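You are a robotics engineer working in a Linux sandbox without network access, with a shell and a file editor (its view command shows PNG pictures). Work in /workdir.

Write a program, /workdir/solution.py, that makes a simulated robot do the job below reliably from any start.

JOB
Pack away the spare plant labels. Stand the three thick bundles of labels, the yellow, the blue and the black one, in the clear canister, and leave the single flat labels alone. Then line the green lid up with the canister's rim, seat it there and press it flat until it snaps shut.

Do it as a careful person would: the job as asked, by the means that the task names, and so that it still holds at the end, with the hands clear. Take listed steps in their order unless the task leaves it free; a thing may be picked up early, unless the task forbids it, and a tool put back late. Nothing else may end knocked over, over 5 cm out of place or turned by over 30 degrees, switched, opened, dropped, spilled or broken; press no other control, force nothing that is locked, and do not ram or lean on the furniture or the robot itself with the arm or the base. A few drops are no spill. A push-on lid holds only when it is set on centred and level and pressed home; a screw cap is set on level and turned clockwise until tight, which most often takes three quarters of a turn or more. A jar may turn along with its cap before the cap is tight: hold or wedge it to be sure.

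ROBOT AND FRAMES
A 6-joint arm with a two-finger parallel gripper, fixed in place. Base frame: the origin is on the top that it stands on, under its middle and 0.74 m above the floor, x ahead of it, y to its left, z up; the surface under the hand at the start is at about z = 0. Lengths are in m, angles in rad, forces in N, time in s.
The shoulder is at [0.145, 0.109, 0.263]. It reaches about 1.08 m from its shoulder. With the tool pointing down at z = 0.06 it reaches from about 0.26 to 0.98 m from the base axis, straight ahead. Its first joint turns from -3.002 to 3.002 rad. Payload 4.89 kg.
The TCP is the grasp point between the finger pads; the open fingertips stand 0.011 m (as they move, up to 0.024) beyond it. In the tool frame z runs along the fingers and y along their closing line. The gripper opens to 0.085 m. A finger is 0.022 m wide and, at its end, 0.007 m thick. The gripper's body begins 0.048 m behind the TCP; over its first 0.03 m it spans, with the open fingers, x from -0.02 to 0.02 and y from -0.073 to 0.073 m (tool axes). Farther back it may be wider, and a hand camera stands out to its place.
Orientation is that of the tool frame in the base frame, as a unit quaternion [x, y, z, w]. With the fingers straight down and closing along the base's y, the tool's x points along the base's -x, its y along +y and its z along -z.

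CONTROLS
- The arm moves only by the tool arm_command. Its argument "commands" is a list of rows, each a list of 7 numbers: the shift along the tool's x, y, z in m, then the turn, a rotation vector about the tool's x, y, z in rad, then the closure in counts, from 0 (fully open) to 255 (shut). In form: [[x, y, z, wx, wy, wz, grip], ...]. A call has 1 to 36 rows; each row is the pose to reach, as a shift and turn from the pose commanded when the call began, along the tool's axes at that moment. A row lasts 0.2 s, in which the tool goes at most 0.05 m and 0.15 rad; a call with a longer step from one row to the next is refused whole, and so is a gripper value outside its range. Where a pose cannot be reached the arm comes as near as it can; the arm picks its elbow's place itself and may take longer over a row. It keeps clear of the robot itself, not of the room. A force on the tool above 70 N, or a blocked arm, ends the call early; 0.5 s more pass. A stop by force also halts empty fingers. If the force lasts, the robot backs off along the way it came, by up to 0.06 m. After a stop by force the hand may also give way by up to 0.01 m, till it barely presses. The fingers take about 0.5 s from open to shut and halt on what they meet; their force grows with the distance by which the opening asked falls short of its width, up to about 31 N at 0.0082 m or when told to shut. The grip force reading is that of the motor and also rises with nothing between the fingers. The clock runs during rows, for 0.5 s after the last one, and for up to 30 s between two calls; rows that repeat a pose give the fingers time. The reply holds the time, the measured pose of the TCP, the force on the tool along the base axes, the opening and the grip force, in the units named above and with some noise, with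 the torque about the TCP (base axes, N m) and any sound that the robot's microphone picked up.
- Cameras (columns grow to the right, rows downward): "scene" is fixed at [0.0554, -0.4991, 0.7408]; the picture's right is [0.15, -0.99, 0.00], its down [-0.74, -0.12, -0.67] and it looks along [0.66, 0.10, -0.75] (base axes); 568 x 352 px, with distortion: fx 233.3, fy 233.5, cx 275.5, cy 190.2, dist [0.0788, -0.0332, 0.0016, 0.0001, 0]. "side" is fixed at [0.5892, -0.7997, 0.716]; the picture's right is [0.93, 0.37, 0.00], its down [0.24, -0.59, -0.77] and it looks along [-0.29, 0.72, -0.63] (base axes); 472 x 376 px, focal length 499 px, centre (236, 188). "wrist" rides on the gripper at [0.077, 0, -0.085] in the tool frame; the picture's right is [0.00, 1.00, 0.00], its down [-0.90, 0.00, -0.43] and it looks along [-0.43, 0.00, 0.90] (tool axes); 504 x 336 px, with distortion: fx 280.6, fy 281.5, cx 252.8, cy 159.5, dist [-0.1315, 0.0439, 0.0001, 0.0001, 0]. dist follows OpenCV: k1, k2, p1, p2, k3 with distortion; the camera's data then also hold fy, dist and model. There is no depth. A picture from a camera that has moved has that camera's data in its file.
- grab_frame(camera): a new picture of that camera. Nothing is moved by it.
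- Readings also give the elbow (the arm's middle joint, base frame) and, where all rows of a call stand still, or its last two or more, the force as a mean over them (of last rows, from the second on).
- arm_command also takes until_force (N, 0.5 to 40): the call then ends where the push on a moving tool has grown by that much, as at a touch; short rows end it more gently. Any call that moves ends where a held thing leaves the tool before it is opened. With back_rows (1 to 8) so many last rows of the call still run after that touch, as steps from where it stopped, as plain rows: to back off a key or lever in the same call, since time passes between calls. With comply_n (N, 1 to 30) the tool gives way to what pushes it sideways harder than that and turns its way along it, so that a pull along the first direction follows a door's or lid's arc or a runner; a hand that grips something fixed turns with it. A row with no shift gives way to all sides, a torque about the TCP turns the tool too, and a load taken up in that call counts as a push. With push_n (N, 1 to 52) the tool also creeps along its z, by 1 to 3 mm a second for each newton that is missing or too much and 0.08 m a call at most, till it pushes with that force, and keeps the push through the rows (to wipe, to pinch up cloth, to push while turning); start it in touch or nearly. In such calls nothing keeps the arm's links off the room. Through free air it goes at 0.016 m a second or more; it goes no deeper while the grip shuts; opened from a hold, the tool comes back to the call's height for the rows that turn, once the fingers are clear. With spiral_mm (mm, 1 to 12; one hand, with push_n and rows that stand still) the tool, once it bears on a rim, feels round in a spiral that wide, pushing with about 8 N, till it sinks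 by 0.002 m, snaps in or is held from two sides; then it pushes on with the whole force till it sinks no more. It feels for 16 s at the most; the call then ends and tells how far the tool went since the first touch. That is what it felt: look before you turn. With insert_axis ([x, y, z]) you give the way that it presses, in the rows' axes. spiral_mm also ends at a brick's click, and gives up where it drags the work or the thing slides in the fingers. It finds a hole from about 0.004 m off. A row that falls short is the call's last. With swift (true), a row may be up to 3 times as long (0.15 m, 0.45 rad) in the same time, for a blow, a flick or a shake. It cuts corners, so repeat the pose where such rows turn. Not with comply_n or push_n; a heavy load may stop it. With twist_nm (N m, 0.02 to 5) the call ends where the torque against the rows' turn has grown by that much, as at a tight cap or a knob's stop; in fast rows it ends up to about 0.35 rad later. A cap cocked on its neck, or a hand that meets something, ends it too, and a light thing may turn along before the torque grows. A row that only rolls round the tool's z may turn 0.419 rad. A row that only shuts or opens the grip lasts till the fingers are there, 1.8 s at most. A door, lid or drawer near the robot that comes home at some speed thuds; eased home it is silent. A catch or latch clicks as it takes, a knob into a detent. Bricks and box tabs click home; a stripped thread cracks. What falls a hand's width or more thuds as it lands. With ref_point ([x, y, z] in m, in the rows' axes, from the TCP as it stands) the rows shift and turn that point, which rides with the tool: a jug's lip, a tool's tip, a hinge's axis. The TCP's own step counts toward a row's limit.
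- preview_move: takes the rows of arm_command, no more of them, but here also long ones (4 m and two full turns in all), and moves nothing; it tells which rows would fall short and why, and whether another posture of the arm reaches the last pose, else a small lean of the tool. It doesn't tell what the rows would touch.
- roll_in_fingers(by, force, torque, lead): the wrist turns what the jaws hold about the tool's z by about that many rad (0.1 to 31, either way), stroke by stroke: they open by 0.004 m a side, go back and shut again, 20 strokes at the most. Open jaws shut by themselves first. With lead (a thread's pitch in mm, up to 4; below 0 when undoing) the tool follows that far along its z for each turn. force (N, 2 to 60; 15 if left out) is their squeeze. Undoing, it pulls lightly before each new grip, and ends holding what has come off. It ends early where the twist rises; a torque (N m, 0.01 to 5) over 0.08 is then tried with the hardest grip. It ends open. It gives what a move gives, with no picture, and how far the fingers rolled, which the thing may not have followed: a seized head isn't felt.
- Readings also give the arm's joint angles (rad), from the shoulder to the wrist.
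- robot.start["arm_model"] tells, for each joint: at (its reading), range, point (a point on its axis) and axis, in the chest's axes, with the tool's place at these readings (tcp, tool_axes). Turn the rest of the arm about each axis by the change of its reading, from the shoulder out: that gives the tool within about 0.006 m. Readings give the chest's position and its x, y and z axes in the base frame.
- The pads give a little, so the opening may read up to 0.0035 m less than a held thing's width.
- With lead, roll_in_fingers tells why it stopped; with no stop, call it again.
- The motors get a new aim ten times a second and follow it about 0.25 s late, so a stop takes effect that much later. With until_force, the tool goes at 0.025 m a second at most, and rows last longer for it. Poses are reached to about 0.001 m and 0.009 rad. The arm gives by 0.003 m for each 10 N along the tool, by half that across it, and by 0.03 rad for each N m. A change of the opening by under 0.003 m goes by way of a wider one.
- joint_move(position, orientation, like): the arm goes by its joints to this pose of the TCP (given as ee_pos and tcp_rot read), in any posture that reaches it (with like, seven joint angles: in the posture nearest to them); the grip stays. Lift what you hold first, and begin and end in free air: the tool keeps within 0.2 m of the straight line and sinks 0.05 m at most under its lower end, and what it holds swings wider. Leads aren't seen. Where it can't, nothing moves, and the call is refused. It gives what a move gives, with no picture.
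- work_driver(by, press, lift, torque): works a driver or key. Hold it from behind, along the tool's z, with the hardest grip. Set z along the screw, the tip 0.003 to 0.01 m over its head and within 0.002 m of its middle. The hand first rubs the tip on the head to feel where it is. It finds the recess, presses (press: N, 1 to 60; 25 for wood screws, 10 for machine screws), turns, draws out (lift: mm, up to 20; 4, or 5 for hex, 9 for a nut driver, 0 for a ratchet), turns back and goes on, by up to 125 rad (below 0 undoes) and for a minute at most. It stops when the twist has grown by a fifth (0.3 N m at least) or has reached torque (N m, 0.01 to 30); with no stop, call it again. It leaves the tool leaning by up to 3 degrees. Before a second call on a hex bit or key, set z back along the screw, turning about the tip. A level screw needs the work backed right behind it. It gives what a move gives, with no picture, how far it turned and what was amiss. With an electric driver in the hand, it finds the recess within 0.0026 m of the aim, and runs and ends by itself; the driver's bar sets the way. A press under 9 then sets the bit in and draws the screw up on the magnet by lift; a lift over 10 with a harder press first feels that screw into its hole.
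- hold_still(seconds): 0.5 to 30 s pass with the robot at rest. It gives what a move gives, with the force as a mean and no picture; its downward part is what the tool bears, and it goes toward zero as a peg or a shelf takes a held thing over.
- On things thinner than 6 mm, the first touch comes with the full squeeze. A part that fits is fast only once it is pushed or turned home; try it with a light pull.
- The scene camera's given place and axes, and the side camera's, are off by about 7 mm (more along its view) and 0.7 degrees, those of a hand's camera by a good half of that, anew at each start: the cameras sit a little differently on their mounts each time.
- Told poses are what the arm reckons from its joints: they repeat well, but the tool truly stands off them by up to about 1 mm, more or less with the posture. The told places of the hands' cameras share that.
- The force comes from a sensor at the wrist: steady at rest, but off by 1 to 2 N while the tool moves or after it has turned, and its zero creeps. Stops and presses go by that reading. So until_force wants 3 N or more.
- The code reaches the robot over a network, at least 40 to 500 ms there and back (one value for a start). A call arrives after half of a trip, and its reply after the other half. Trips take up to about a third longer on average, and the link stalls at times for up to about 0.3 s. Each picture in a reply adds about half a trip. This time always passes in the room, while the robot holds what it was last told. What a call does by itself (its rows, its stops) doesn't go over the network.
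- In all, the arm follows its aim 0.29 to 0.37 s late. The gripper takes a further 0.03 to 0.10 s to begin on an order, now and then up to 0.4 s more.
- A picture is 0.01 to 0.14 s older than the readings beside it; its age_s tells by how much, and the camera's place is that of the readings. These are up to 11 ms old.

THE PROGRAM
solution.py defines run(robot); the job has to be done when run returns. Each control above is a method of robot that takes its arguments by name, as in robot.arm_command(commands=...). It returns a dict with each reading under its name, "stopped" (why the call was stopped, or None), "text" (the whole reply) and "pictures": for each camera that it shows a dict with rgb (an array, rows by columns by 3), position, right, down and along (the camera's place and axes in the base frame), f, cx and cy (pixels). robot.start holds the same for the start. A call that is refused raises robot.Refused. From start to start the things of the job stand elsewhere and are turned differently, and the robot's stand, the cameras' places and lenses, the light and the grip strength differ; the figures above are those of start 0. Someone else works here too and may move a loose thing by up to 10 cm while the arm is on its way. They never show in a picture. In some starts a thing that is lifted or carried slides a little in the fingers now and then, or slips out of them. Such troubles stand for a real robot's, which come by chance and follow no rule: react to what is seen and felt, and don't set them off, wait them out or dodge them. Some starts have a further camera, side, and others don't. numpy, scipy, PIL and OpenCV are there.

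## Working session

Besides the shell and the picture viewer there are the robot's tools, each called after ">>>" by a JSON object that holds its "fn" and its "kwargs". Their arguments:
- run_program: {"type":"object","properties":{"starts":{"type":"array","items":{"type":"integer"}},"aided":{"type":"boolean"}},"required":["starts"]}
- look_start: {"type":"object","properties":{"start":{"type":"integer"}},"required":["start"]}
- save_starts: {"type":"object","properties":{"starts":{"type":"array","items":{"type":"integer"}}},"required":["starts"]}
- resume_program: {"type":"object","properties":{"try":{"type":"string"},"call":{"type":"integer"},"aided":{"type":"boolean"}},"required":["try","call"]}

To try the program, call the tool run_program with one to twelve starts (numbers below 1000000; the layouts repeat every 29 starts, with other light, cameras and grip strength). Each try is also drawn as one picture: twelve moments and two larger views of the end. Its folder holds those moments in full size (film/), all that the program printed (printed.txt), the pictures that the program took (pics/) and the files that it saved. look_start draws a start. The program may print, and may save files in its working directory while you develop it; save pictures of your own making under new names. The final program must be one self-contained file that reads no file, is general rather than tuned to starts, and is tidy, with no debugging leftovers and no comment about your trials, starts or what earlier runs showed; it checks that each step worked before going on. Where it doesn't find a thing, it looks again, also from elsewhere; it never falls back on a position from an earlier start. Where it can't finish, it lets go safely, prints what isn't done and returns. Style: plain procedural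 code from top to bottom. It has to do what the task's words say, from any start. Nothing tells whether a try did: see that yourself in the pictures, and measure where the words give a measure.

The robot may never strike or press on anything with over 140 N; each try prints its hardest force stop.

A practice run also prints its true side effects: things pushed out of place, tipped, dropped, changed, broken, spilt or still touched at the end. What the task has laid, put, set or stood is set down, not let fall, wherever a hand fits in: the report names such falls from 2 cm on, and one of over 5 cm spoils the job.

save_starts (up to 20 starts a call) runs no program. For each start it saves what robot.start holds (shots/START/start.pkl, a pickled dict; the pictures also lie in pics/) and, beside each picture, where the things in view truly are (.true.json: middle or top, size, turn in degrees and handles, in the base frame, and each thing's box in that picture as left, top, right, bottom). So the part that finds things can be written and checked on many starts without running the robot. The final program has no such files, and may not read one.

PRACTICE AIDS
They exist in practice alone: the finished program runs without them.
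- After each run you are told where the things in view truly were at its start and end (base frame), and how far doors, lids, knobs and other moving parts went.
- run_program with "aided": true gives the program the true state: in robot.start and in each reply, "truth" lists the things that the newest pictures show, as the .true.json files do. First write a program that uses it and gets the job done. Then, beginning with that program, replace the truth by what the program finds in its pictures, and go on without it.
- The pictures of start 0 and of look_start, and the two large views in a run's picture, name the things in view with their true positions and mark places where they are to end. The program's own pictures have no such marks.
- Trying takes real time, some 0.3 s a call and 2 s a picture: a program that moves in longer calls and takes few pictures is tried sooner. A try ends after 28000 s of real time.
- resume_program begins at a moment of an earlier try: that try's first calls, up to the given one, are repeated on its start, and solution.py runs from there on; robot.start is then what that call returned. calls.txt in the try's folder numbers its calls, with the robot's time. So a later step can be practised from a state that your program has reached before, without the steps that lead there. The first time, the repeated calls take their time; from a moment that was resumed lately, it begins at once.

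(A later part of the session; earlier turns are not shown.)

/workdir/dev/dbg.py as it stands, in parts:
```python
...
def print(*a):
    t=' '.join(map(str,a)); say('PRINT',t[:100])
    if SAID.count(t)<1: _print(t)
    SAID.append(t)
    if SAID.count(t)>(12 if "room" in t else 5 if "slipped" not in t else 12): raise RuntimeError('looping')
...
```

View /workdir/out/a1051_1.png

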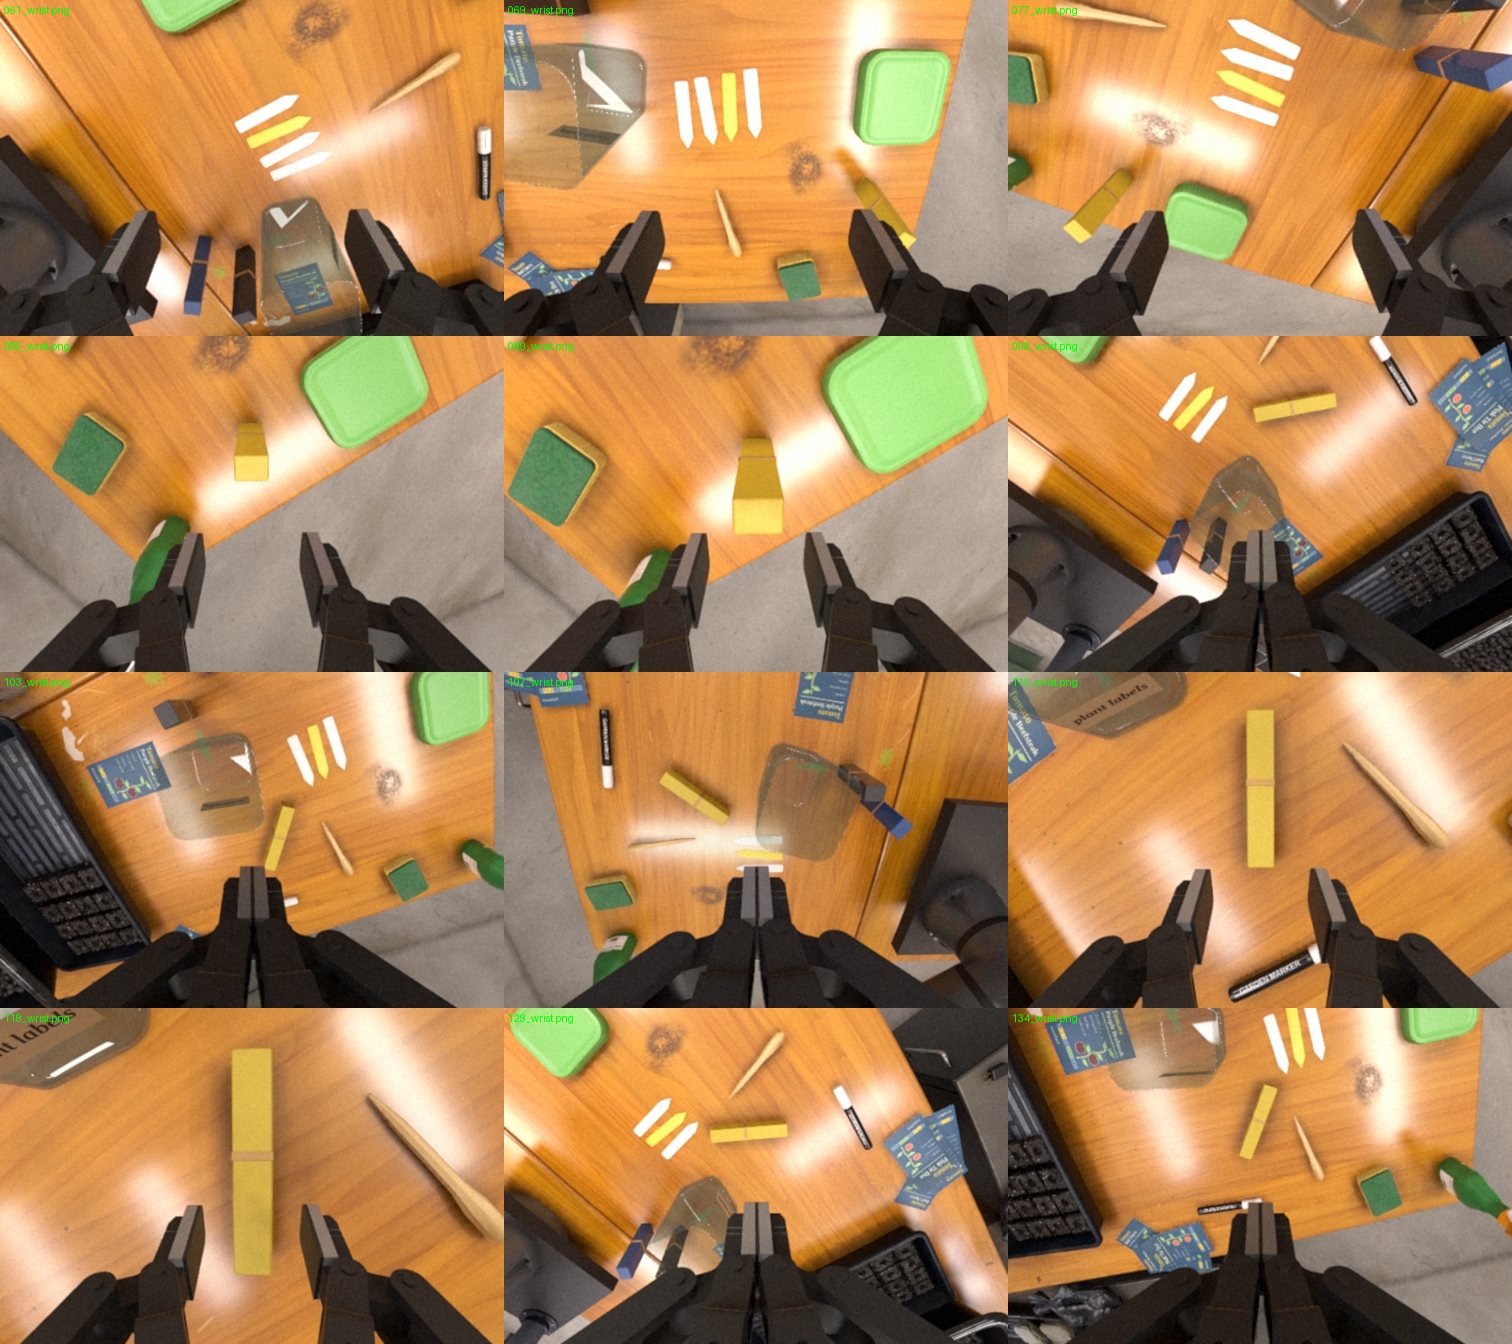

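View /workdir/out/a1051_2.png

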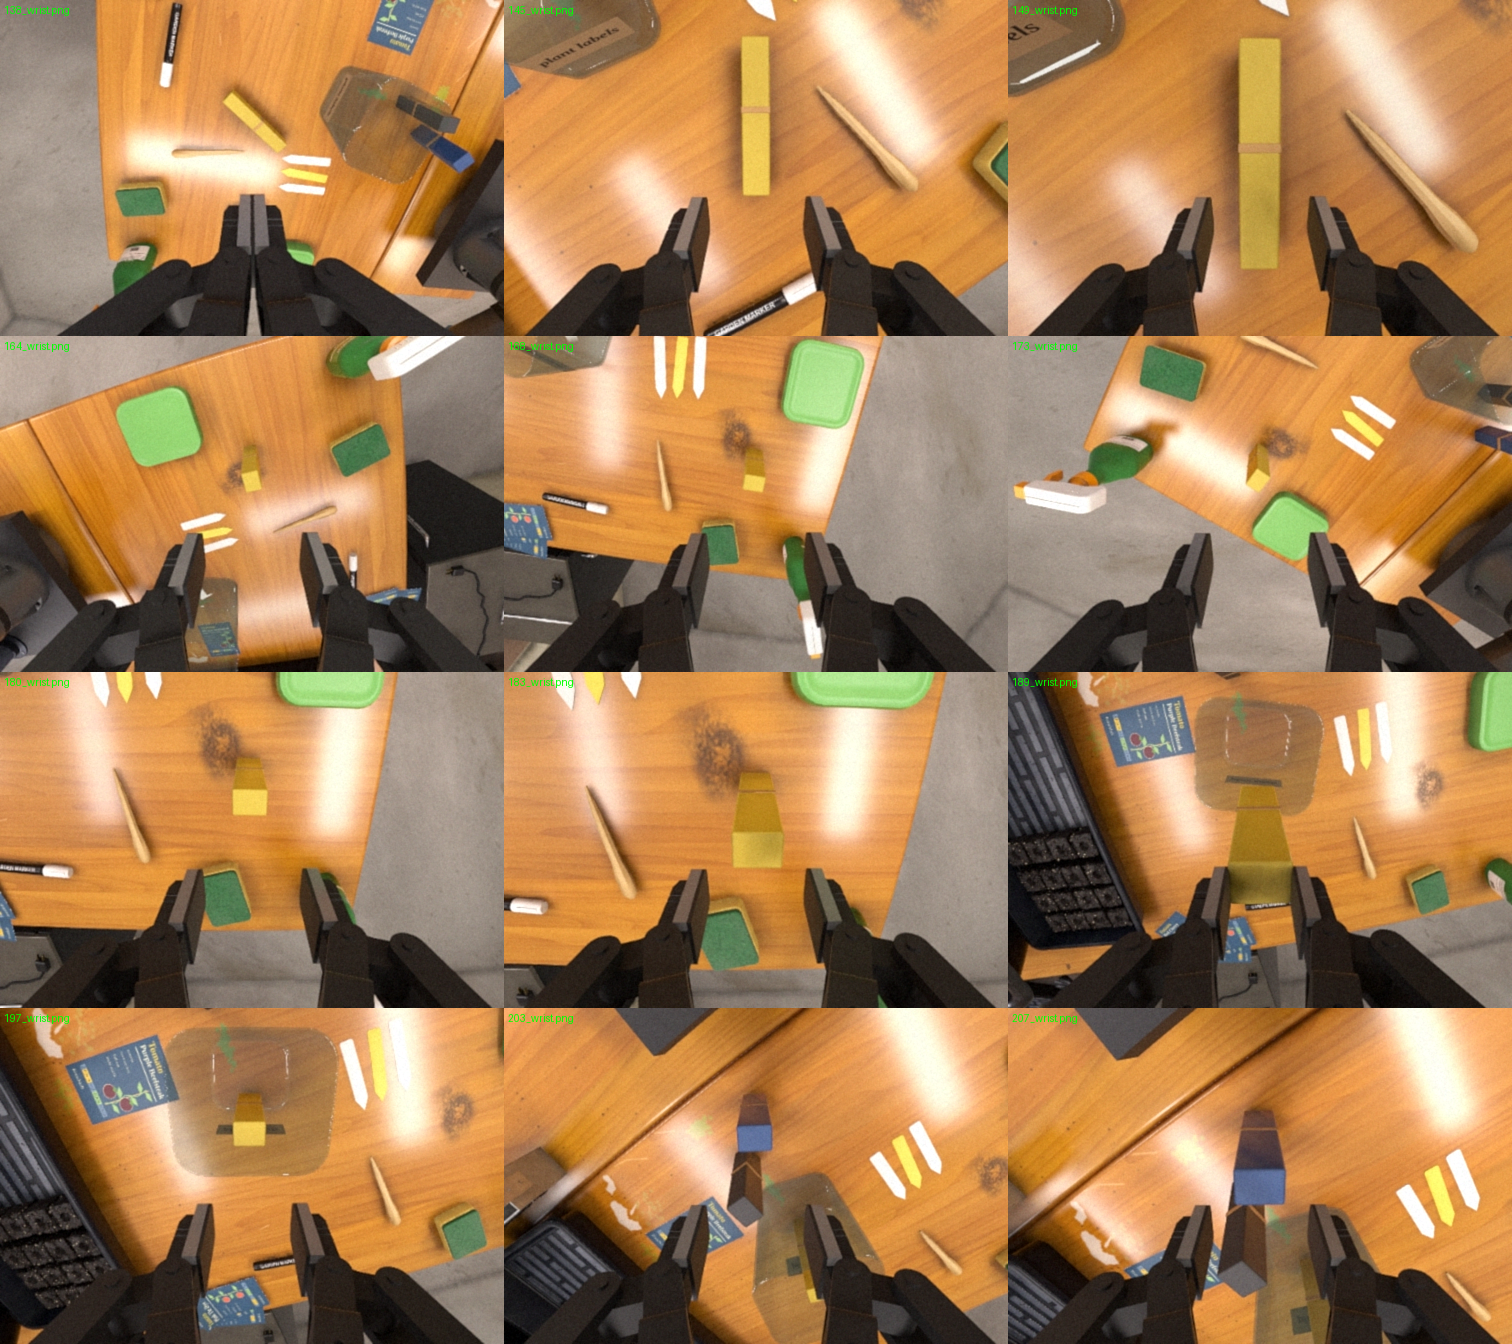

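```bash
cd /workdir && ls runs/100_start1051/film; python3 - <<'E'
from PIL import Image
import glob
for f in sorted(glob.glob('runs/100_start1051/film/*')):
    print(f, Image.open(f).size if f.endswith('png') or f.endswith('jpg') else '')
E
```

```text
00_0s.png
01_26s.png
02_64s.png
03_93s.png
04_128s.png
05_184s.png
06_235s.png
07_341s.png
08_426s.png
09_531s.png
10_727s.png
11_782s.png
runs/100_start1051/film/00_0s.png (640, 400)
runs/100_start1051/film/01_26s.png (640, 400)
runs/100_start1051/film/02_64s.png (640, 400)
runs/100_start1051/film/03_93s.png (640, 400)
runs/100_start1051/film/04_128s.png (640, 400)
runs/100_start1051/film/05_184s.png (640, 400)
runs/100_start1051/film/06_235s.png (640, 400)
runs/100_start1051/film/07_341s.png (640, 400)
runs/100_start1051/film/08_426s.png (640, 400)
runs/100_start1051/film/09_531s.png (640, 400)
runs/100_start1051/film/10_727s.png (640, 400)
runs/100_start1051/film/11_782s.png (640, 400)
```

```bash
cd /workdir && cat src/a_head.py src/b_arm.py
```

```text
"""Stand three bundles of plant labels in a clear canister, then seat its lid and snap it shut.

A pose is a pair: a place and a matrix whose columns are the axes, both in the base frame.
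"""
from collections import Counter
from itertools import product
from types import SimpleNamespace

import cv2
import numpy as np
from scipy import ndimage
from scipy.optimize import least_squares
from scipy.spatial.transform import Rotation

UP = np.array([0.0, 0.0, 1.0])
BUNDLES = ("yellow", "blue", "black")
BUNDLE = np.array([0.025, 0.031, 0.138])
CANISTER = np.array([0.124, 0.112, 0.184])
LID = np.array([0.133, 0.121, 0.027])
SIZES = {"canister": CANISTER, "lid": LID, **dict.fromkeys(BUNDLES, BUNDLE)}
FLOOR_Z = 0.004                   # the canister's floor

FULL_OPENING = 0.0851
TIP = 0.0222                      # fingertips beyond the TCP at an opening near 0.03 m
FINGER, PAD = 0.022, 0.0375       # a finger's width and its pad's length
CAMERA_IN_TOOL = np.array([0.077, 0.0, -0.085])
TRAVEL_Z = 0.38                   # TCP heights at which the hand and its load clear everything
LEVEL_TRAVEL_Z = 0.33

CELL = 0.004                      # the maps of the table
GRID_LOW, GRID_HIGH = (-0.3, -1.0), (1.05, 0.9)

S = SimpleNamespace()             # the robot, its last reply and what is known of the scene


class Trouble(Exception):
    """A step did not work."""


def title(name):
    return f"the {name} bundle" if name in BUNDLES else f"the {name}"


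# ---------------------------------------------------------------- geometry

def first(option):
    return option[0]


def second(option):
    return option[1]


def wrap(angle):
    return (angle + np.pi) % (2 * np.pi) - np.pi


def heading(angle):
    return np.array([np.cos(angle), np.sin(angle), 0.0])


def bearing(vector):
    return np.arctan2(vector[1], vector[0])


def unit(vector):
    return vector / (np.linalg.norm(vector) + 1e-12)


def turn(vector):
    return cv2.Rodrigues(np.asarray(vector, float))[0]


def turn_vector(R):
    return Rotation.from_matrix(R).as_rotvec()


def turn_onto(a, b):
    """The shortest turn that brings direction a onto b."""
    return turn(unit(np.cross(a, b)) * np.arccos(np.clip(a @ b, -1, 1)))


def at_height(point, z):
    return np.array([point[0], point[1], z])


def shifted(pose, offset):
    """The pose moved along its own axes."""
    return pose[0] + pose[1] @ offset, pose[1]


def within(frame, pose):
    return frame[1].T @ (pose[0] - frame[0]), frame[1].T @ pose[1]


def out_of(frame, pose):
    return frame[0] + frame[1] @ pose[0], frame[1] @ pose[1]


def holding(pose, hold):
    """The tool's pose in which a thing that lies so in the hand has this pose."""
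    R = pose[1] @ hold[1].T
    return pose[0] - R @ hold[0], R


def placed(points, pose):
    return points.reshape(-1, 3) @ pose[1].T + pose[0]


def box_corners(low, high):
    return np.array([[x, y, z] for x in (low[0], high[0]) for y in (low[1], high[1]) for z in (low[2], high[2])])


def pointing_down(yaw):
    """Fingers down; the camera looks along yaw and the jaws close across it."""
    return np.column_stack([-heading(yaw), heading(yaw + np.pi / 2), -UP])


# ---------------------------------------------------------------- arm

JOINTS = [0, 1, 3, 4, 5, 6]       # the readings that belong to real joints
POST = np.array([-0.14, -0.14])   # the post on the robot's stand
POST_ANGLE = -1.9                 # the first joint's angle at which the forearm nears it
WRIST = 0.242                     # the last two joints' axes cross this far behind the TCP


def load_arm_model(start):
    model, chest = start["arm_model"], np.array(start["chest position"])
    axes = np.array(model["axis"])[JOINTS]
    S.arm = SimpleNamespace(
        zero=np.array(model["at"])[JOINTS], limits=np.array(model["range"])[JOINTS],
        points=np.array(model["point"])[JOINTS] + chest,
        axes=axes / np.linalg.norm(axes, axis=1, keepdims=True),
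        tcp=np.array(model["tcp"]) + chest,
        tool=Rotation.from_matrix(np.array(model["tool_axes"]).T).as_matrix())
    S.arm.limits[0, 0] = POST_ANGLE


def forward(q):
    """Tool place and axes, and each joint's point and axis, at joint angles q."""
    R, shift, points, axes = np.eye(3), np.zeros(3), [], []
    for point, axis, angle in zip(S.arm.points, S.arm.axes, q - S.arm.zero):
        points.append(R @ point + shift)
        axes.append(R @ axis)
        Q = turn(axis * angle)
        shift, R = shift + R @ (point - Q @ point), R @ Q
    return R @ S.arm.tcp + shift, R @ S.arm.tool, np.array(points), np.array(axes)


def inverse(p, R, seed):
    """Joint angles near seed that reach the pose, or None."""
    q = np.array(seed, float)
    for _ in range(40):
        place, tool, points, axes = forward(q)
        error = np.r_[p - place, 0.3 * turn_vector(R @ tool.T)]
        if np.linalg.norm(error) < 2e-4:
            middle = S.arm.limits.mean(1)
            q = wrap(q - middle) + middle
            inside = (q > S.arm.limits[:, 0] + 0.04) & (q < S.arm.limits[:, 1] - 0.04)
            return q if inside.all() else None
        J = np.vstack([np.cross(axes, place - points).T, 0.3 * axes.T])
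        step = np.linalg.solve(J.T @ J + 1e-5 * np.eye(6), J.T @ error)
        q += step / max(1.0, np.abs(step).max() / 0.5)
    return None


def is_level(R):
    return abs(R[2, 1]) > 0.7


def posture(p, R):
    """Joint angles for a pose, with the hand hanging from the wrist or held out level, or None."""
    base = bearing(p - WRIST * R[:, 2]) - 0.25
    if is_level(R):
        return inverse(p, R, [base, 1.0, 1.2, 0.63, wrap(bearing(R[:, 2]) - base - np.pi / 2), -R[2, 1] * np.pi / 2])
    return inverse(p, R, [base, 0.2, 1.5, 1.3, np.pi / 2, wrap(base - bearing(R[:, 1]) + np.pi / 2)])


def over(p, R):
    """The pose raised to the height for travel."""
    return at_height(p, max(p[2], LEVEL_TRAVEL_Z if is_level(R) else TRAVEL_Z)), R


def strain(qs):
    """0 if the arm runs through the postures with ease; more near its limits; infinite beyond them.

    Among the limits are the post, the base, and a wrist folded so far that the hand meets the forearm."""
    if any(q is None for q in qs) or np.abs(np.diff(qs, axis=0)).max(initial=0) > 2.5:
        return np.inf
    for p, _, points, axes in map(forward, qs):
        housing = points[2] + np.outer([0, 0.05, 0.1], axes[2])
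        if np.hypot(*p[:2]) < 0.22 or np.linalg.norm(housing[:, :2] - POST, axis=1).min() < 0.12:
            return np.inf
    base, _, elbow, slope, wrist, _ = np.transpose(qs)
    folded = np.abs(wrist) - np.where(wrist > 0, np.minimum(2.13 + 0.73 * slope, 2.62), 2.62)
    excess = [POST_ANGLE + 0.2 - base, elbow - 2.45, 0.8 - elbow, 0.45 - np.abs(wrist), folded + 0.15]
    return 8 * np.max(excess, initial=0) if folded.max() < 0 else np.inf


def arm_spine(q):
    """Points along the middle of the forearm and the wrist."""
    p, R, (_, _, elbow, near, far, _), _ = forward(q)
    centre = p - WRIST * R[:, 2]
    links = [np.linspace(1.2 * a - 0.2 * b, b, 4) for a, b in ((near, far), (far, centre))]
    return np.vstack([np.linspace(elbow, near, 10), *links, centre - 0.02 * R[:, 2]])


def joints():
    return np.array(S.reply["joint angles"])[JOINTS]


def tool_pose():
    return np.array(S.reply["ee_pos"], float), Rotation.from_quat(S.reply["tcp_rot"]).as_matrix()


def command(control, **arguments):
    """Call one of the robot's moves. Returns why it stopped early, or None."""
    try:
        S.reply = control(**arguments)
    except S.robot.Refused as refusal:
        raise Trouble(f"a move was refused: {refusal}")
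    S.snapped |= "snap" in str(S.reply.get("heard"))
    if S.held and ("left the tool" in (S.reply["stopped"] or "") or S.reply["grip_width"] < 0.01):
        name, S.held = S.held, None
        S.last[name] = tool_pose()
        raise Trouble(f"{title(name)} slipped out")
    return S.reply["stopped"]


def dwell(rows, **options):
    """Stay at the commanded pose for so many rows."""
    command(S.robot.arm_command, commands=[[0.0] * 6 + [S.grip]] * rows, **options)


def follow(poses, **options):
    """Run through the poses, one a row. Returns why the move stopped early, or None."""
    poses = list(poses) + [poses[-1]]
    for k in range(0, len(poses), 36):
        here, part = tool_pose(), poses[k:k + 36]
        rows = [[*map(float, p), *map(float, turn_vector(R)), S.grip] for p, R in (within(here, pose) for pose in part)]
        stopped = command(S.robot.arm_command, commands=rows, **options)
        if stopped:
            return stopped
        p, R = within(tool_pose(), part[-1])
        if np.linalg.norm(p) > 0.012 or np.linalg.norm(turn_vector(R)) > 0.06:
            raise Trouble("the arm fell short of a pose")
    return None


def path(poses, step):
    """Short steps from where the tool is through the poses."""
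    steps, (p0, R0) = [], tool_pose()
    for p1, R1 in poses:
        w = turn_vector(R0.T @ R1)
        n = int(max(np.linalg.norm(p1 - p0) / step, np.linalg.norm(w) / min(0.1, 7 * step))) + 1
        steps += [(p0 + (p1 - p0) * k / n, R0 @ turn(w * k / n)) for k in range(1, n + 1)]
        p0, R0 = p1, R1
    return steps


def move(*poses, step=0.025, **options):
    """Go through the poses in straight lines. Returns whether a touch that was asked for ended the move."""
    stopped = follow(path(poses, step), **options)
    if stopped and "left the tool" in stopped:    # not a held thing, but one that the fingers only touched
        stopped = follow(path(poses[-1:], step), **options)
    if stopped and "until_force" not in options:
        raise Trouble(stopped)
    return bool(stopped)


def waypoints(p, R, stride):
    """Postures, a stride apart, from over the tool's pose to over this one."""
    start, goal = inverse(*over(*tool_pose()), joints()), posture(*over(p, R))
    if goal is None:
        raise Trouble("a pose is out of reach")
    start = joints() if start is None else start
    return np.linspace(start, goal, int((np.abs(goal - start) * [1, 1, 1, 1, 1, 0.5]).max() / stride) + 2)


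def rise():
    """Go up to the height for travel, and further out as well where the robot's body would be in the way."""
    (p, R), z = over(*tool_pose()), tool_pose()[0][2]
    if np.hypot(*p[:2]) < 0.45 and strain([inverse(p, R, joints())]) == np.inf:
        move((at_height(p, max(z, 0.25)), R), (p + 0.08 * heading(bearing(p)), R))
    elif p[2] > z + 0.01:
        move((p, R))


def travel(p, R):
    """Cross the table by the joints, above everything on it, then come down on the pose."""
    rise()
    *between, goal = waypoints(p, R, 0.9)[1:]
    legs = [(q, over(*forward(q)[:2])) for q in between if strain([q]) < 1.2] + [(goal, over(p, R))]
    for q, (place, axes) in legs:
        stopped = command(S.robot.joint_move, position=place.tolist(), like=np.insert(q, 2, 0).tolist(),
                          orientation=Rotation.from_matrix(axes).as_quat().tolist())
        if stopped:
            raise Trouble(stopped)
    if p[2] < tool_pose()[0][2] - 0.005:
        move((p, R))


def set_grip(opening):
    """Open the jaws to this width, or shut them with 0. Returns the width reached."""
    S.grip = int(round(255 * (1 - opening / FULL_OPENING)))
    dwell(4)
    return S.reply["grip_width"]


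def take(name, narrowest, widest):
    """Shut the jaws on a thing, and note how it lies in the hand."""
    pose = S.things.pop(name)
    if not narrowest < set_grip(0) < widest:
        set_grip(0.045)
        raise Trouble("the jaws did not close on the right thing")
    S.held, S.hold = name, within(tool_pose(), pose)


def release(opening):
    name, S.held = S.held, None
    note(name, out_of(tool_pose(), S.hold))
    set_grip(opening)
```

```bash
cd /workdir && python3 - <<'E'
from PIL import Image
fs=['04_128s','05_184s','07_341s','11_782s']
im=Image.new('RGB',(1600,1200))
for i,f in enumerate(fs):
    a=Image.open(f'runs/100_start1051/film/{f}.png').convert('RGB').crop((0,100,400,400)).resize((800,600),Image.LANCZOS)
    im.paste(a,((i%2)*800,(i//2)*600))
im.save('out/a1051_f.png')
E
```

```text
(no output)
```

View /workdir/out/a1051_f.png

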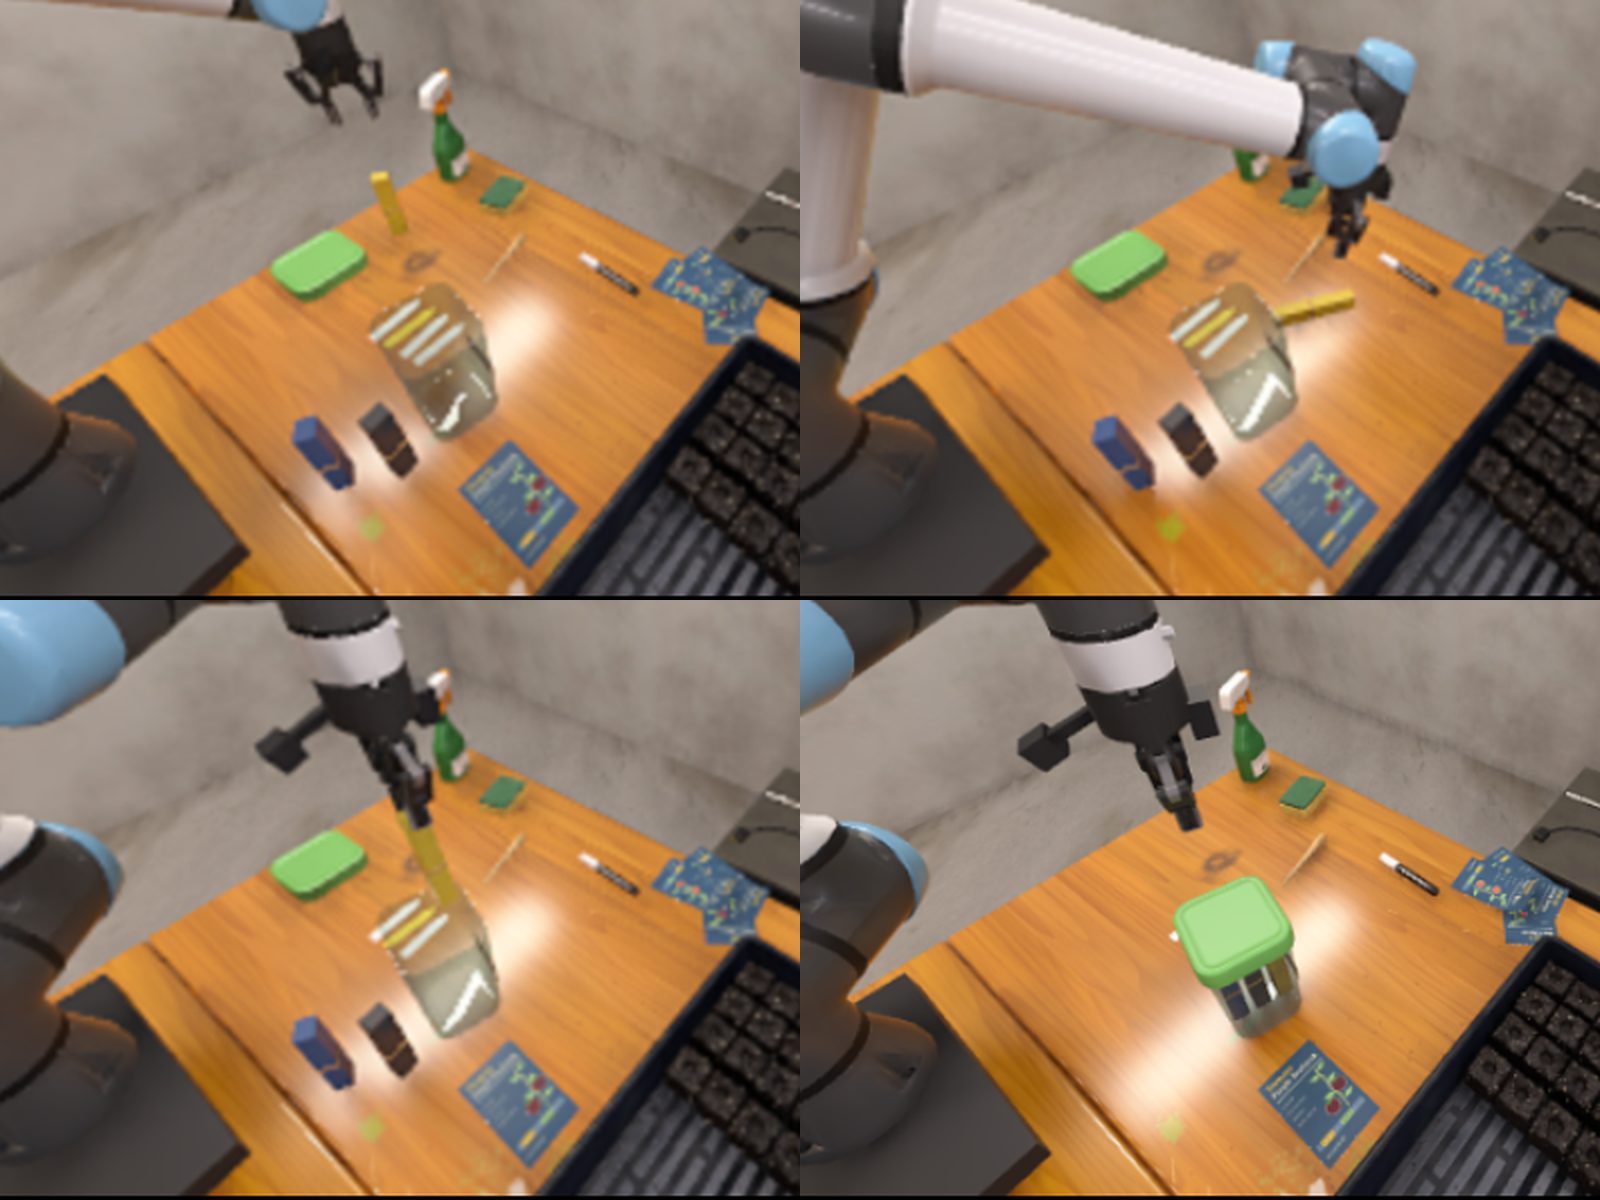

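```bash
cd /workdir && cat src/f_room.py src/j_run.py
```

```text
# ---------------------------------------------------------------- the table and the room on it

def surfaces(colours):
    """Which colours are those of wood, of the grey floor, and of dark or blue things that lie low."""
    red, green, blue = np.moveaxis(colours / S.wood * [1.0, 0.67, 0.32], -1, 0)
    warmth, hue = (red - blue) / (red + 0.02), (green - blue) / np.maximum(red - blue, 0.01)
    glare = (colours[..., 0] > 248) & (colours[..., 2] < 235)
    wood = (warmth > 0.25) & (hue > 0.25) & (hue < 0.7) & (red > 0.55) | glare
    floor = (np.abs(warmth - 0.05) < 0.2) & (np.abs(green - red) < 0.12) & (red > 0.4) & (red < 1.0)
    dark = (np.maximum(red, green) < 0.43) & (green < 1.3 * red + 0.03)
    return wood, floor, dark | (blue > 1.3 * red) & (blue > green)


def map_value(image, points):
    """What a map of the table holds under the points."""
    return sample(image.astype(np.float32), (points[..., 1::-1] - GRID_LOW[::-1]) / CELL, nearest=True)


def carve_heights(views):
    """How high things may stand: up to where the views show the table or the floor through a place."""
    heights, solid = 0.0, True
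    for z in np.arange(0.015, 0.26, 0.025):
        grid, seen, through = plane_grid(2 * CELL, z), 0, 0
        for view in views:
            pixels, place = project(view, grid), camera(view)[0]
            wood, floor, low = surfaces(sample(view.rgb, pixels))
            floor &= map_value(S.table, place + (grid - place) * place[2] / (place[2] - z)) == 0
            shown = visible(view, pixels)
            seen, through = seen + shown, through + (shown & (wood | floor | low & (z > 0.07)))
        solid = ndimage.binary_dilation(solid & (seen > 0)) & (through < 0.3 * seen - 0.3)
        heights = np.maximum(heights, solid * (z + 0.015))
    return np.kron(ndimage.grey_opening(heights, 2), np.ones((2, 2)))[:S.table.shape[0], :S.table.shape[1]]


def map_table(views):
    """The table's outline, its edges with their outward directions, and its bare places."""
    grid = plane_grid(CELL)
    wood = plane_map(views, grid, lambda colours: surfaces(colours)[0])
    outline = cv2.convexHull(np.argwhere(ndimage.binary_opening(wood > 0.5, iterations=5)).astype(np.int32))
    S.table = cv2.fillConvexPoly(np.zeros(wood.shape, np.uint8), outline[..., ::-1].copy(), 1)
    corners = [grid[i, j] for i, j in cv2.approxPolyDP(outline, 2.5, True)[:, 0]]
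    S.edges = [(a, np.cross(unit(b - a), UP)) for a, b in zip(corners, np.roll(corners, -1, 0))
               if np.linalg.norm(b - a) > 0.3]
    S.bare = wood > 0.4


def pale_strips(views):
    """Where narrow things lie that are of a paler wood than the table."""
    def paleness(colours):
        shares = np.log((colours + 8) / (S.wood + 8))
        return shares[..., 2] - shares[..., 0]

    return ndimage.white_tophat(plane_map(views, plane_grid(CELL, 0.007), paleness), 9) > 0.2


def map_clutter(views):
    """The height of all that is no part of the job, and how far each place is from it."""
    grid, known = plane_grid(CELL), np.zeros(S.table.shape, bool)
    for name, (p, _) in S.things.items():
        known |= gaps(grid + p[2] * UP, name) < 0.012
    S.bare |= known
    heights = carve_heights(views) * ~known * (np.linalg.norm(grid, axis=-1) > 0.22)
    tall = ndimage.binary_opening(heights > 0.095, np.ones((5, 5)))
    S.heights = np.where(ndimage.binary_dilation(tall, np.ones((15, 15))), 0.25, np.minimum(heights, 0.07))
    S.wide_heights = ndimage.maximum_filter(np.where(S.table, S.heights, -0.5), 15)
    S.room = ndimage.distance_transform_edt(S.bare & (S.heights < 0.02) & (known | ~pale_strips(views))) * CELL


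def hand_cloud(opening, load=()):
    """Points all over the hand and its load, in the tool frame."""
    return np.vstack([(part[:, None] * share + part * (1 - share)).reshape(-1, 3)
                      for part in [*hand_parts(opening), *load] for share in (0.2, 0.4)])


def effort(poses, opening, ignore=(), load=()):
    """0 if the arm takes up these poses with ease and, with hand and load, is clear of everything.

    Some 8 or more if it would hit something; infinite if it cannot get there."""
    qs = [posture(*pose) for pose in poses]
    cost = strain(qs)
    if cost == np.inf:
        return cost
    cloud = hand_cloud(opening, load)
    hand, arm = np.vstack([placed(cloud, pose) for pose in poses]), np.vstack([arm_spine(q) for q in qs])
    depth = (map_value(S.heights, hand) - hand[:, 2]) * map_value(S.table, hand)
    cost += min(6.0, 100 * np.mean(depth > 0)) + 60 * np.clip(depth.max(), 0, 0.05)
    clearances = [(arm[:, 2] - 0.045 - map_value(S.wide_heights, arm)).min(),
                  0.008 + hand[map_value(S.table, hand) > 0, 2].min(initial=1.0)]
    clearances += [gaps(hand, name).min() for name in S.things if name not in ignore]
    clearances += [gaps(arm, name).min() - 0.05 for name in S.things]
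    return cost + 1000 * max(0.0, 0.008 - min(clearances))


def free_spots(near):
    """Bare places well within the table and the arm's reach, each with a price for what a toppling bundle could hit.

    They are away from the job's things, and farther still from where a missing one was last seen."""
    grid, risk = plane_grid(CELL), np.maximum(0, BUNDLE[2] - S.room)
    allowed = (ndimage.distance_transform_edt(S.table) * CELL > 0.1) & (S.room > 0.03)
    allowed &= np.abs(np.linalg.norm(grid, axis=-1) - 0.56) < 0.2
    for name, pose in S.last.items():
        if name != S.held:
            allowed &= gaps(grid + pose[0][2] * UP, name, pose) > (0.085 if name in S.things else 0.15)
    score = 3 - 8 * risk - np.linalg.norm(grid - at_height(near, 0), axis=-1)
    return [(p, 30 * map_value(risk, p[None])[0]) for p, _ in peaks([score * allowed], grid, 5)]


# ---------------------------------------------------------------- the job

def draw_back():
    """Rise clear of everything, an empty hand first backing off along its fingers."""
    if not S.held and tool_pose()[0][2] < LEVEL_TRAVEL_Z - 0.02:
        move(shifted(tool_pose(), [0, 0, -0.03]), step=0.01)
    rise()


def put_down():
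    """Set down whatever the hand holds, and draw back."""
    if S.held == "lid":
        put_lid_back()
    elif S.held:
        stand_on_table()
    draw_back()


def attempt(step, *arguments):
    """What a step returns, or None if it runs into trouble."""
    try:
        return step(*arguments)
    except Trouble as trouble:
        print(trouble)
        S.troubles[str(trouble)] += 1
        return None


def persist(step, *arguments):
    """Repeat a step until it reaches its goal, or the same trouble keeps coming back. Returns which."""
    S.troubles.clear()
    for _ in range(40):
        result = attempt(step, *arguments)
        if result:
            return True
        if result is None:
            attempt(draw_back)
        if any(count > (9 if "slipped" in trouble else 3) for trouble, count in S.troubles.items()):
            break
    attempt(put_down)
    return False


def run(robot):
    S.robot, S.reply, S.grip, S.held, S.tilted, S.snapped = robot, robot.start, 0, None, 0, False
    S.mount, S.things, S.last, S.first, S.troubles, S.tried = np.zeros(6), {}, {}, {}, Counter(), []
    load_arm_model(robot.start)
    missing = list(BUNDLES)
    for limit in GRASP_LIMITS if persist(take_stock) else ():
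        for name in missing:
            persist(pack, name, limit)
        missing = [name for name in BUNDLES if not is_packed(name)]
    for name in missing:
        print(f"Not done: {title(name)} does not stand in the canister.")
    if missing or not persist(close):
        print("Not done: the lid is not snapped shut.")
    else:
        print("Done: the three bundles stand in the canister, and its lid has snapped shut.")
```

```bash
cd /workdir && cat > solution.py <<'E'
import numpy as np
def run(robot):
    r = robot.start
    print(r["text"][:900])
    for cam in ("scene", "side", "wrist"):
        r = robot.grab_frame(camera=cam)
        for t in r.get("truth", []):
            print(cam, str(t)[:200])
E
```

```text
(no output)
```

>>> {"fn": "resume_program", "kwargs": {"try": "100_start1051", "call": 73, "aided": true}}

```text
start 1051: the program ran to its end; ended at 153 s after 3 calls; force stops 0; side effects: label tipped; label was pushed out of place; label is still touched; picture: runs/101_start1051/film.png
truly, at the start (base frame, m): bundle of plant labels middle [0.598, 0.162, 0.069], turned -124.0 degrees; label canister middle [0.415, -0.216, 0.092], turned 78.0 degrees; bundle of plant labels middle [0.312, -0.234, 0.069], turned 94.0 degrees; bundle of plant labels middle [0.257, -0.182, 0.069], turned -34.0 degrees; plant label middle [0.47, -0.115, 0.001], turned 178.0 degrees; plant label middle [0.466, -0.082, 0.001], turned -175.0 degrees; plant label middle [0.462, -0.049, 0.001], turned 178.0 degrees; plant label middle [0.458, -0.016, 0.001], turned -177.0 degrees; wooden dibber middle [0.66, -0.067, 0.007], turned -96.0 degrees
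truly, at the end (base frame, m): bundle of plant labels middle [0.584, -0.171, 0.016], turned 55.0 degrees; label canister middle [0.415, -0.216, 0.092], turned 78.0 degrees; bundle of plant labels middle [0.312, -0.234, 0.069], turned 94.0 degrees; bundle of plant labels middle [0.257, -0.182, 0.069], turned -34.0 degrees; plant label middle [0.466, -0.082, 0.001], turned -175.0 degrees; plant label middle [0.462, -0.049, 0.001], turned 178.0 degrees; plant label middle [0.458, -0.016, 0.001], turned -177.0 degrees; wooden dibber middle [0.66, -0.067, 0.007], turned -96.0 degrees; seed packet middle [0.371, -0.388, 0.001], turned -4.0 degrees
truly, parts that move: soil blocker plunger slides from 0 (shut) to 53 (open) mm: -0 at the start, -0 to -0 on the way, -0 at the end; plant mister trigger turns from 0 (shut) to 20 (open) degrees: -0 at the start, -0 to -0 on the way, -0 at the end
], 'size': [0.124, 0.112, 0.184], 'yaw': 78.0, 'tilt': 0, 'foot_top_z': [0.0, 0.184]}
side {'name': 'bundle of plant labels', 'centre': [0.312, -0.234, 0.069], 'size': [0.025, 0.031, 0.138], 'yaw': 94.0, 'tilt': 0, 'foot_top_z': [0.0, 0.138]}
side {'name': 'bundle of plant labels', 'centre': [0.257, -0.182, 0.069], 'size': [0.025, 0.031, 0.138], 'yaw': -34.0, 'tilt': 0, 'foot_top_z': [0.0, 0.138]}
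side {'name': 'plant label', 'centre': [0.466, -0.082, 0.001], 'size': [0.1, 0.018, 0.002], 'yaw': -175.0, 'tilt': 0, 'foot_top_z': [0.0, 0.002]}
side {'name': 'plant label', 'centre': [0.462, -0.049, 0.001], 'size': [0.1, 0.018, 0.002], 'yaw': 178.0, 'tilt': 0, 'foot_top_z': [0.0, 0.002]}
side {'name': 'plant label', 'centre': [0.458, -0.016, 0.001], 'size': [0.1, 0.018, 0.002], 'yaw': -177.0, 'tilt': 0, 'foot_top_z': [0.0, 0.002]}
side {'name': 'wooden dibber', 'centre': [0.66, -0.067, 0.007], 'size': [0.018, 0.018, 0.142], 'yaw': -96.0, 'tilt': 87, 'foot_top_z': [-0.007, 0.021]}
side {'name': 'seed packet', 'centre': [0.371, -0.388, 0.001], 'size': [0.088, 0.14, 0.002], 'yaw': -4.0, 'tilt': 0, 'foot_top_z': [0.0, 0.002]}
wrist {'name': 'bundle of plant labels', 'centre': [0.584, -0.171, 0.016], 'size': [0.025, 0.031, 0.138], 'yaw': 55.0, 'tilt': 90, 'foot_top_z': [0.0, 0.031]}
wrist {'name': 'label canister', 'centre': [0.415, -0.216, 0.092], 'size': [0.124, 0.112, 0.184], 'yaw': 78.0, 'tilt': 0, 'foot_top_z': [0.0, 0.184]}
wrist {'name': 'bundle of plant labels', 'centre': [0.312, -0.234, 0.069], 'size': [0.025, 0.031, 0.138], 'yaw': 94.0, 'tilt': 0, 'foot_top_z': [0.0, 0.138]}
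wrist {'name': 'bundle of plant labels', 'centre': [0.257, -0.182, 0.069], 'size': [0.025, 0.031, 0.138], 'yaw': -34.0, 'tilt': 0, 'foot_top_z': [0.0, 0.138]}
wrist {'name': 'plant label', 'centre': [0.466, -0.082, 0.001], 'size': [0.1, 0.018, 0.002], 'yaw': -175.0, 'tilt': 0, 'foot_top_z': [0.0, 0.002]}
wrist {'name': 'plant label', 'centre': [0.462, -0.049, 0.001], 'size': [0.1, 0.018, 0.002], 'yaw': 178.0, 'tilt': 0, 'foot_top_z': [0.0, 0.002]}
wrist {'name': 'plant label', 'centre': [0.458, -0.016, 0.001], 'size': [0.1, 0.018, 0.002], 'yaw': -177.0, 'tilt': 0, 'foot_top_z': [0.0, 0.002]}
wrist {'name': 'wooden dibber', 'centre': [0.66, -0.067, 0.007], 'size': [0.018, 0.018, 0.142], 'yaw': -96.0, 'tilt': 87, 'foot_top_z': [-0.007, 0.021]}
wrist {'name': 'seed packet', 'centre': [0.371, -0.388, 0.001], 'size': [0.088, 0.14, 0.002], 'yaw': -4.0, 'tilt': 0, 'foot_top_z': [0.0, 0.002]}
```

```bash
cd /workdir && cp clean_v6.py solution.py && md5sum solution.py && ls runs | tail -3
```

```text
de6f45d05788321f004b62c9e1f63344  solution.py
100_start1059
100_start1060
101_start1051
```

```bash
cd /workdir && cat dev/sheet.py && python3 dev/sheet.py 100 && for d in runs/100_*; do echo "$d: $(tr '\n' '|' < $d/printed.txt)"; done
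```

```text
import sys,glob,cv2,numpy as np
ims=[]
for d in sorted(glob.glob('/workdir/runs/%s_*'%sys.argv[1])):
    im=cv2.imread(sorted(glob.glob(d+'/film/*.png'))[-1]); im=cv2.resize(im,(384,240),interpolation=cv2.INTER_AREA)
    cv2.putText(im,d.split('start')[1],(4,18),0,0.6,(255,255,255),2); ims.append(im)
while len(ims)%4: ims.append(ims[0]*0)
cv2.imwrite('/workdir/out/sheet.png',np.vstack([np.hstack(ims[i:i+4]) for i in range(0,len(ims),4)]))
runs/100_start1051: the yellow bundle slipped out|the yellow bundle slipped out|Done: the three bundles stand in the canister, and its lid has snapped shut.|
runs/100_start1052: the yellow bundle slipped out|Done: the three bundles stand in the canister, and its lid has snapped shut.|
runs/100_start1053: Done: the three bundles stand in the canister, and its lid has snapped shut.|
runs/100_start1054: the blue bundle slipped out|the black bundle slipped out|Done: the three bundles stand in the canister, and its lid has snapped shut.|
runs/100_start1055: the blue bundle slipped out|the blue bundle slipped out|the blue bundle slipped out|the blue bundle slipped out|Done: the three bundles stand in the canister, and its lid has snapped shut.|
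runs/100_start1056: Done: the three bundles stand in the canister, and its lid has snapped shut.|
runs/100_start1057: Done: the three bundles stand in the canister, and its lid has snapped shut.|
runs/100_start1058: the yellow bundle slipped out|the yellow bundle slipped out|the black bundle slipped out|Done: the three bundles stand in the canister, and its lid has snapped shut.|
runs/100_start1059: Done: the three bundles stand in the canister, and its lid has snapped shut.|
runs/100_start1060: Done: the three bundles stand in the canister, and its lid has snapped shut.|
```

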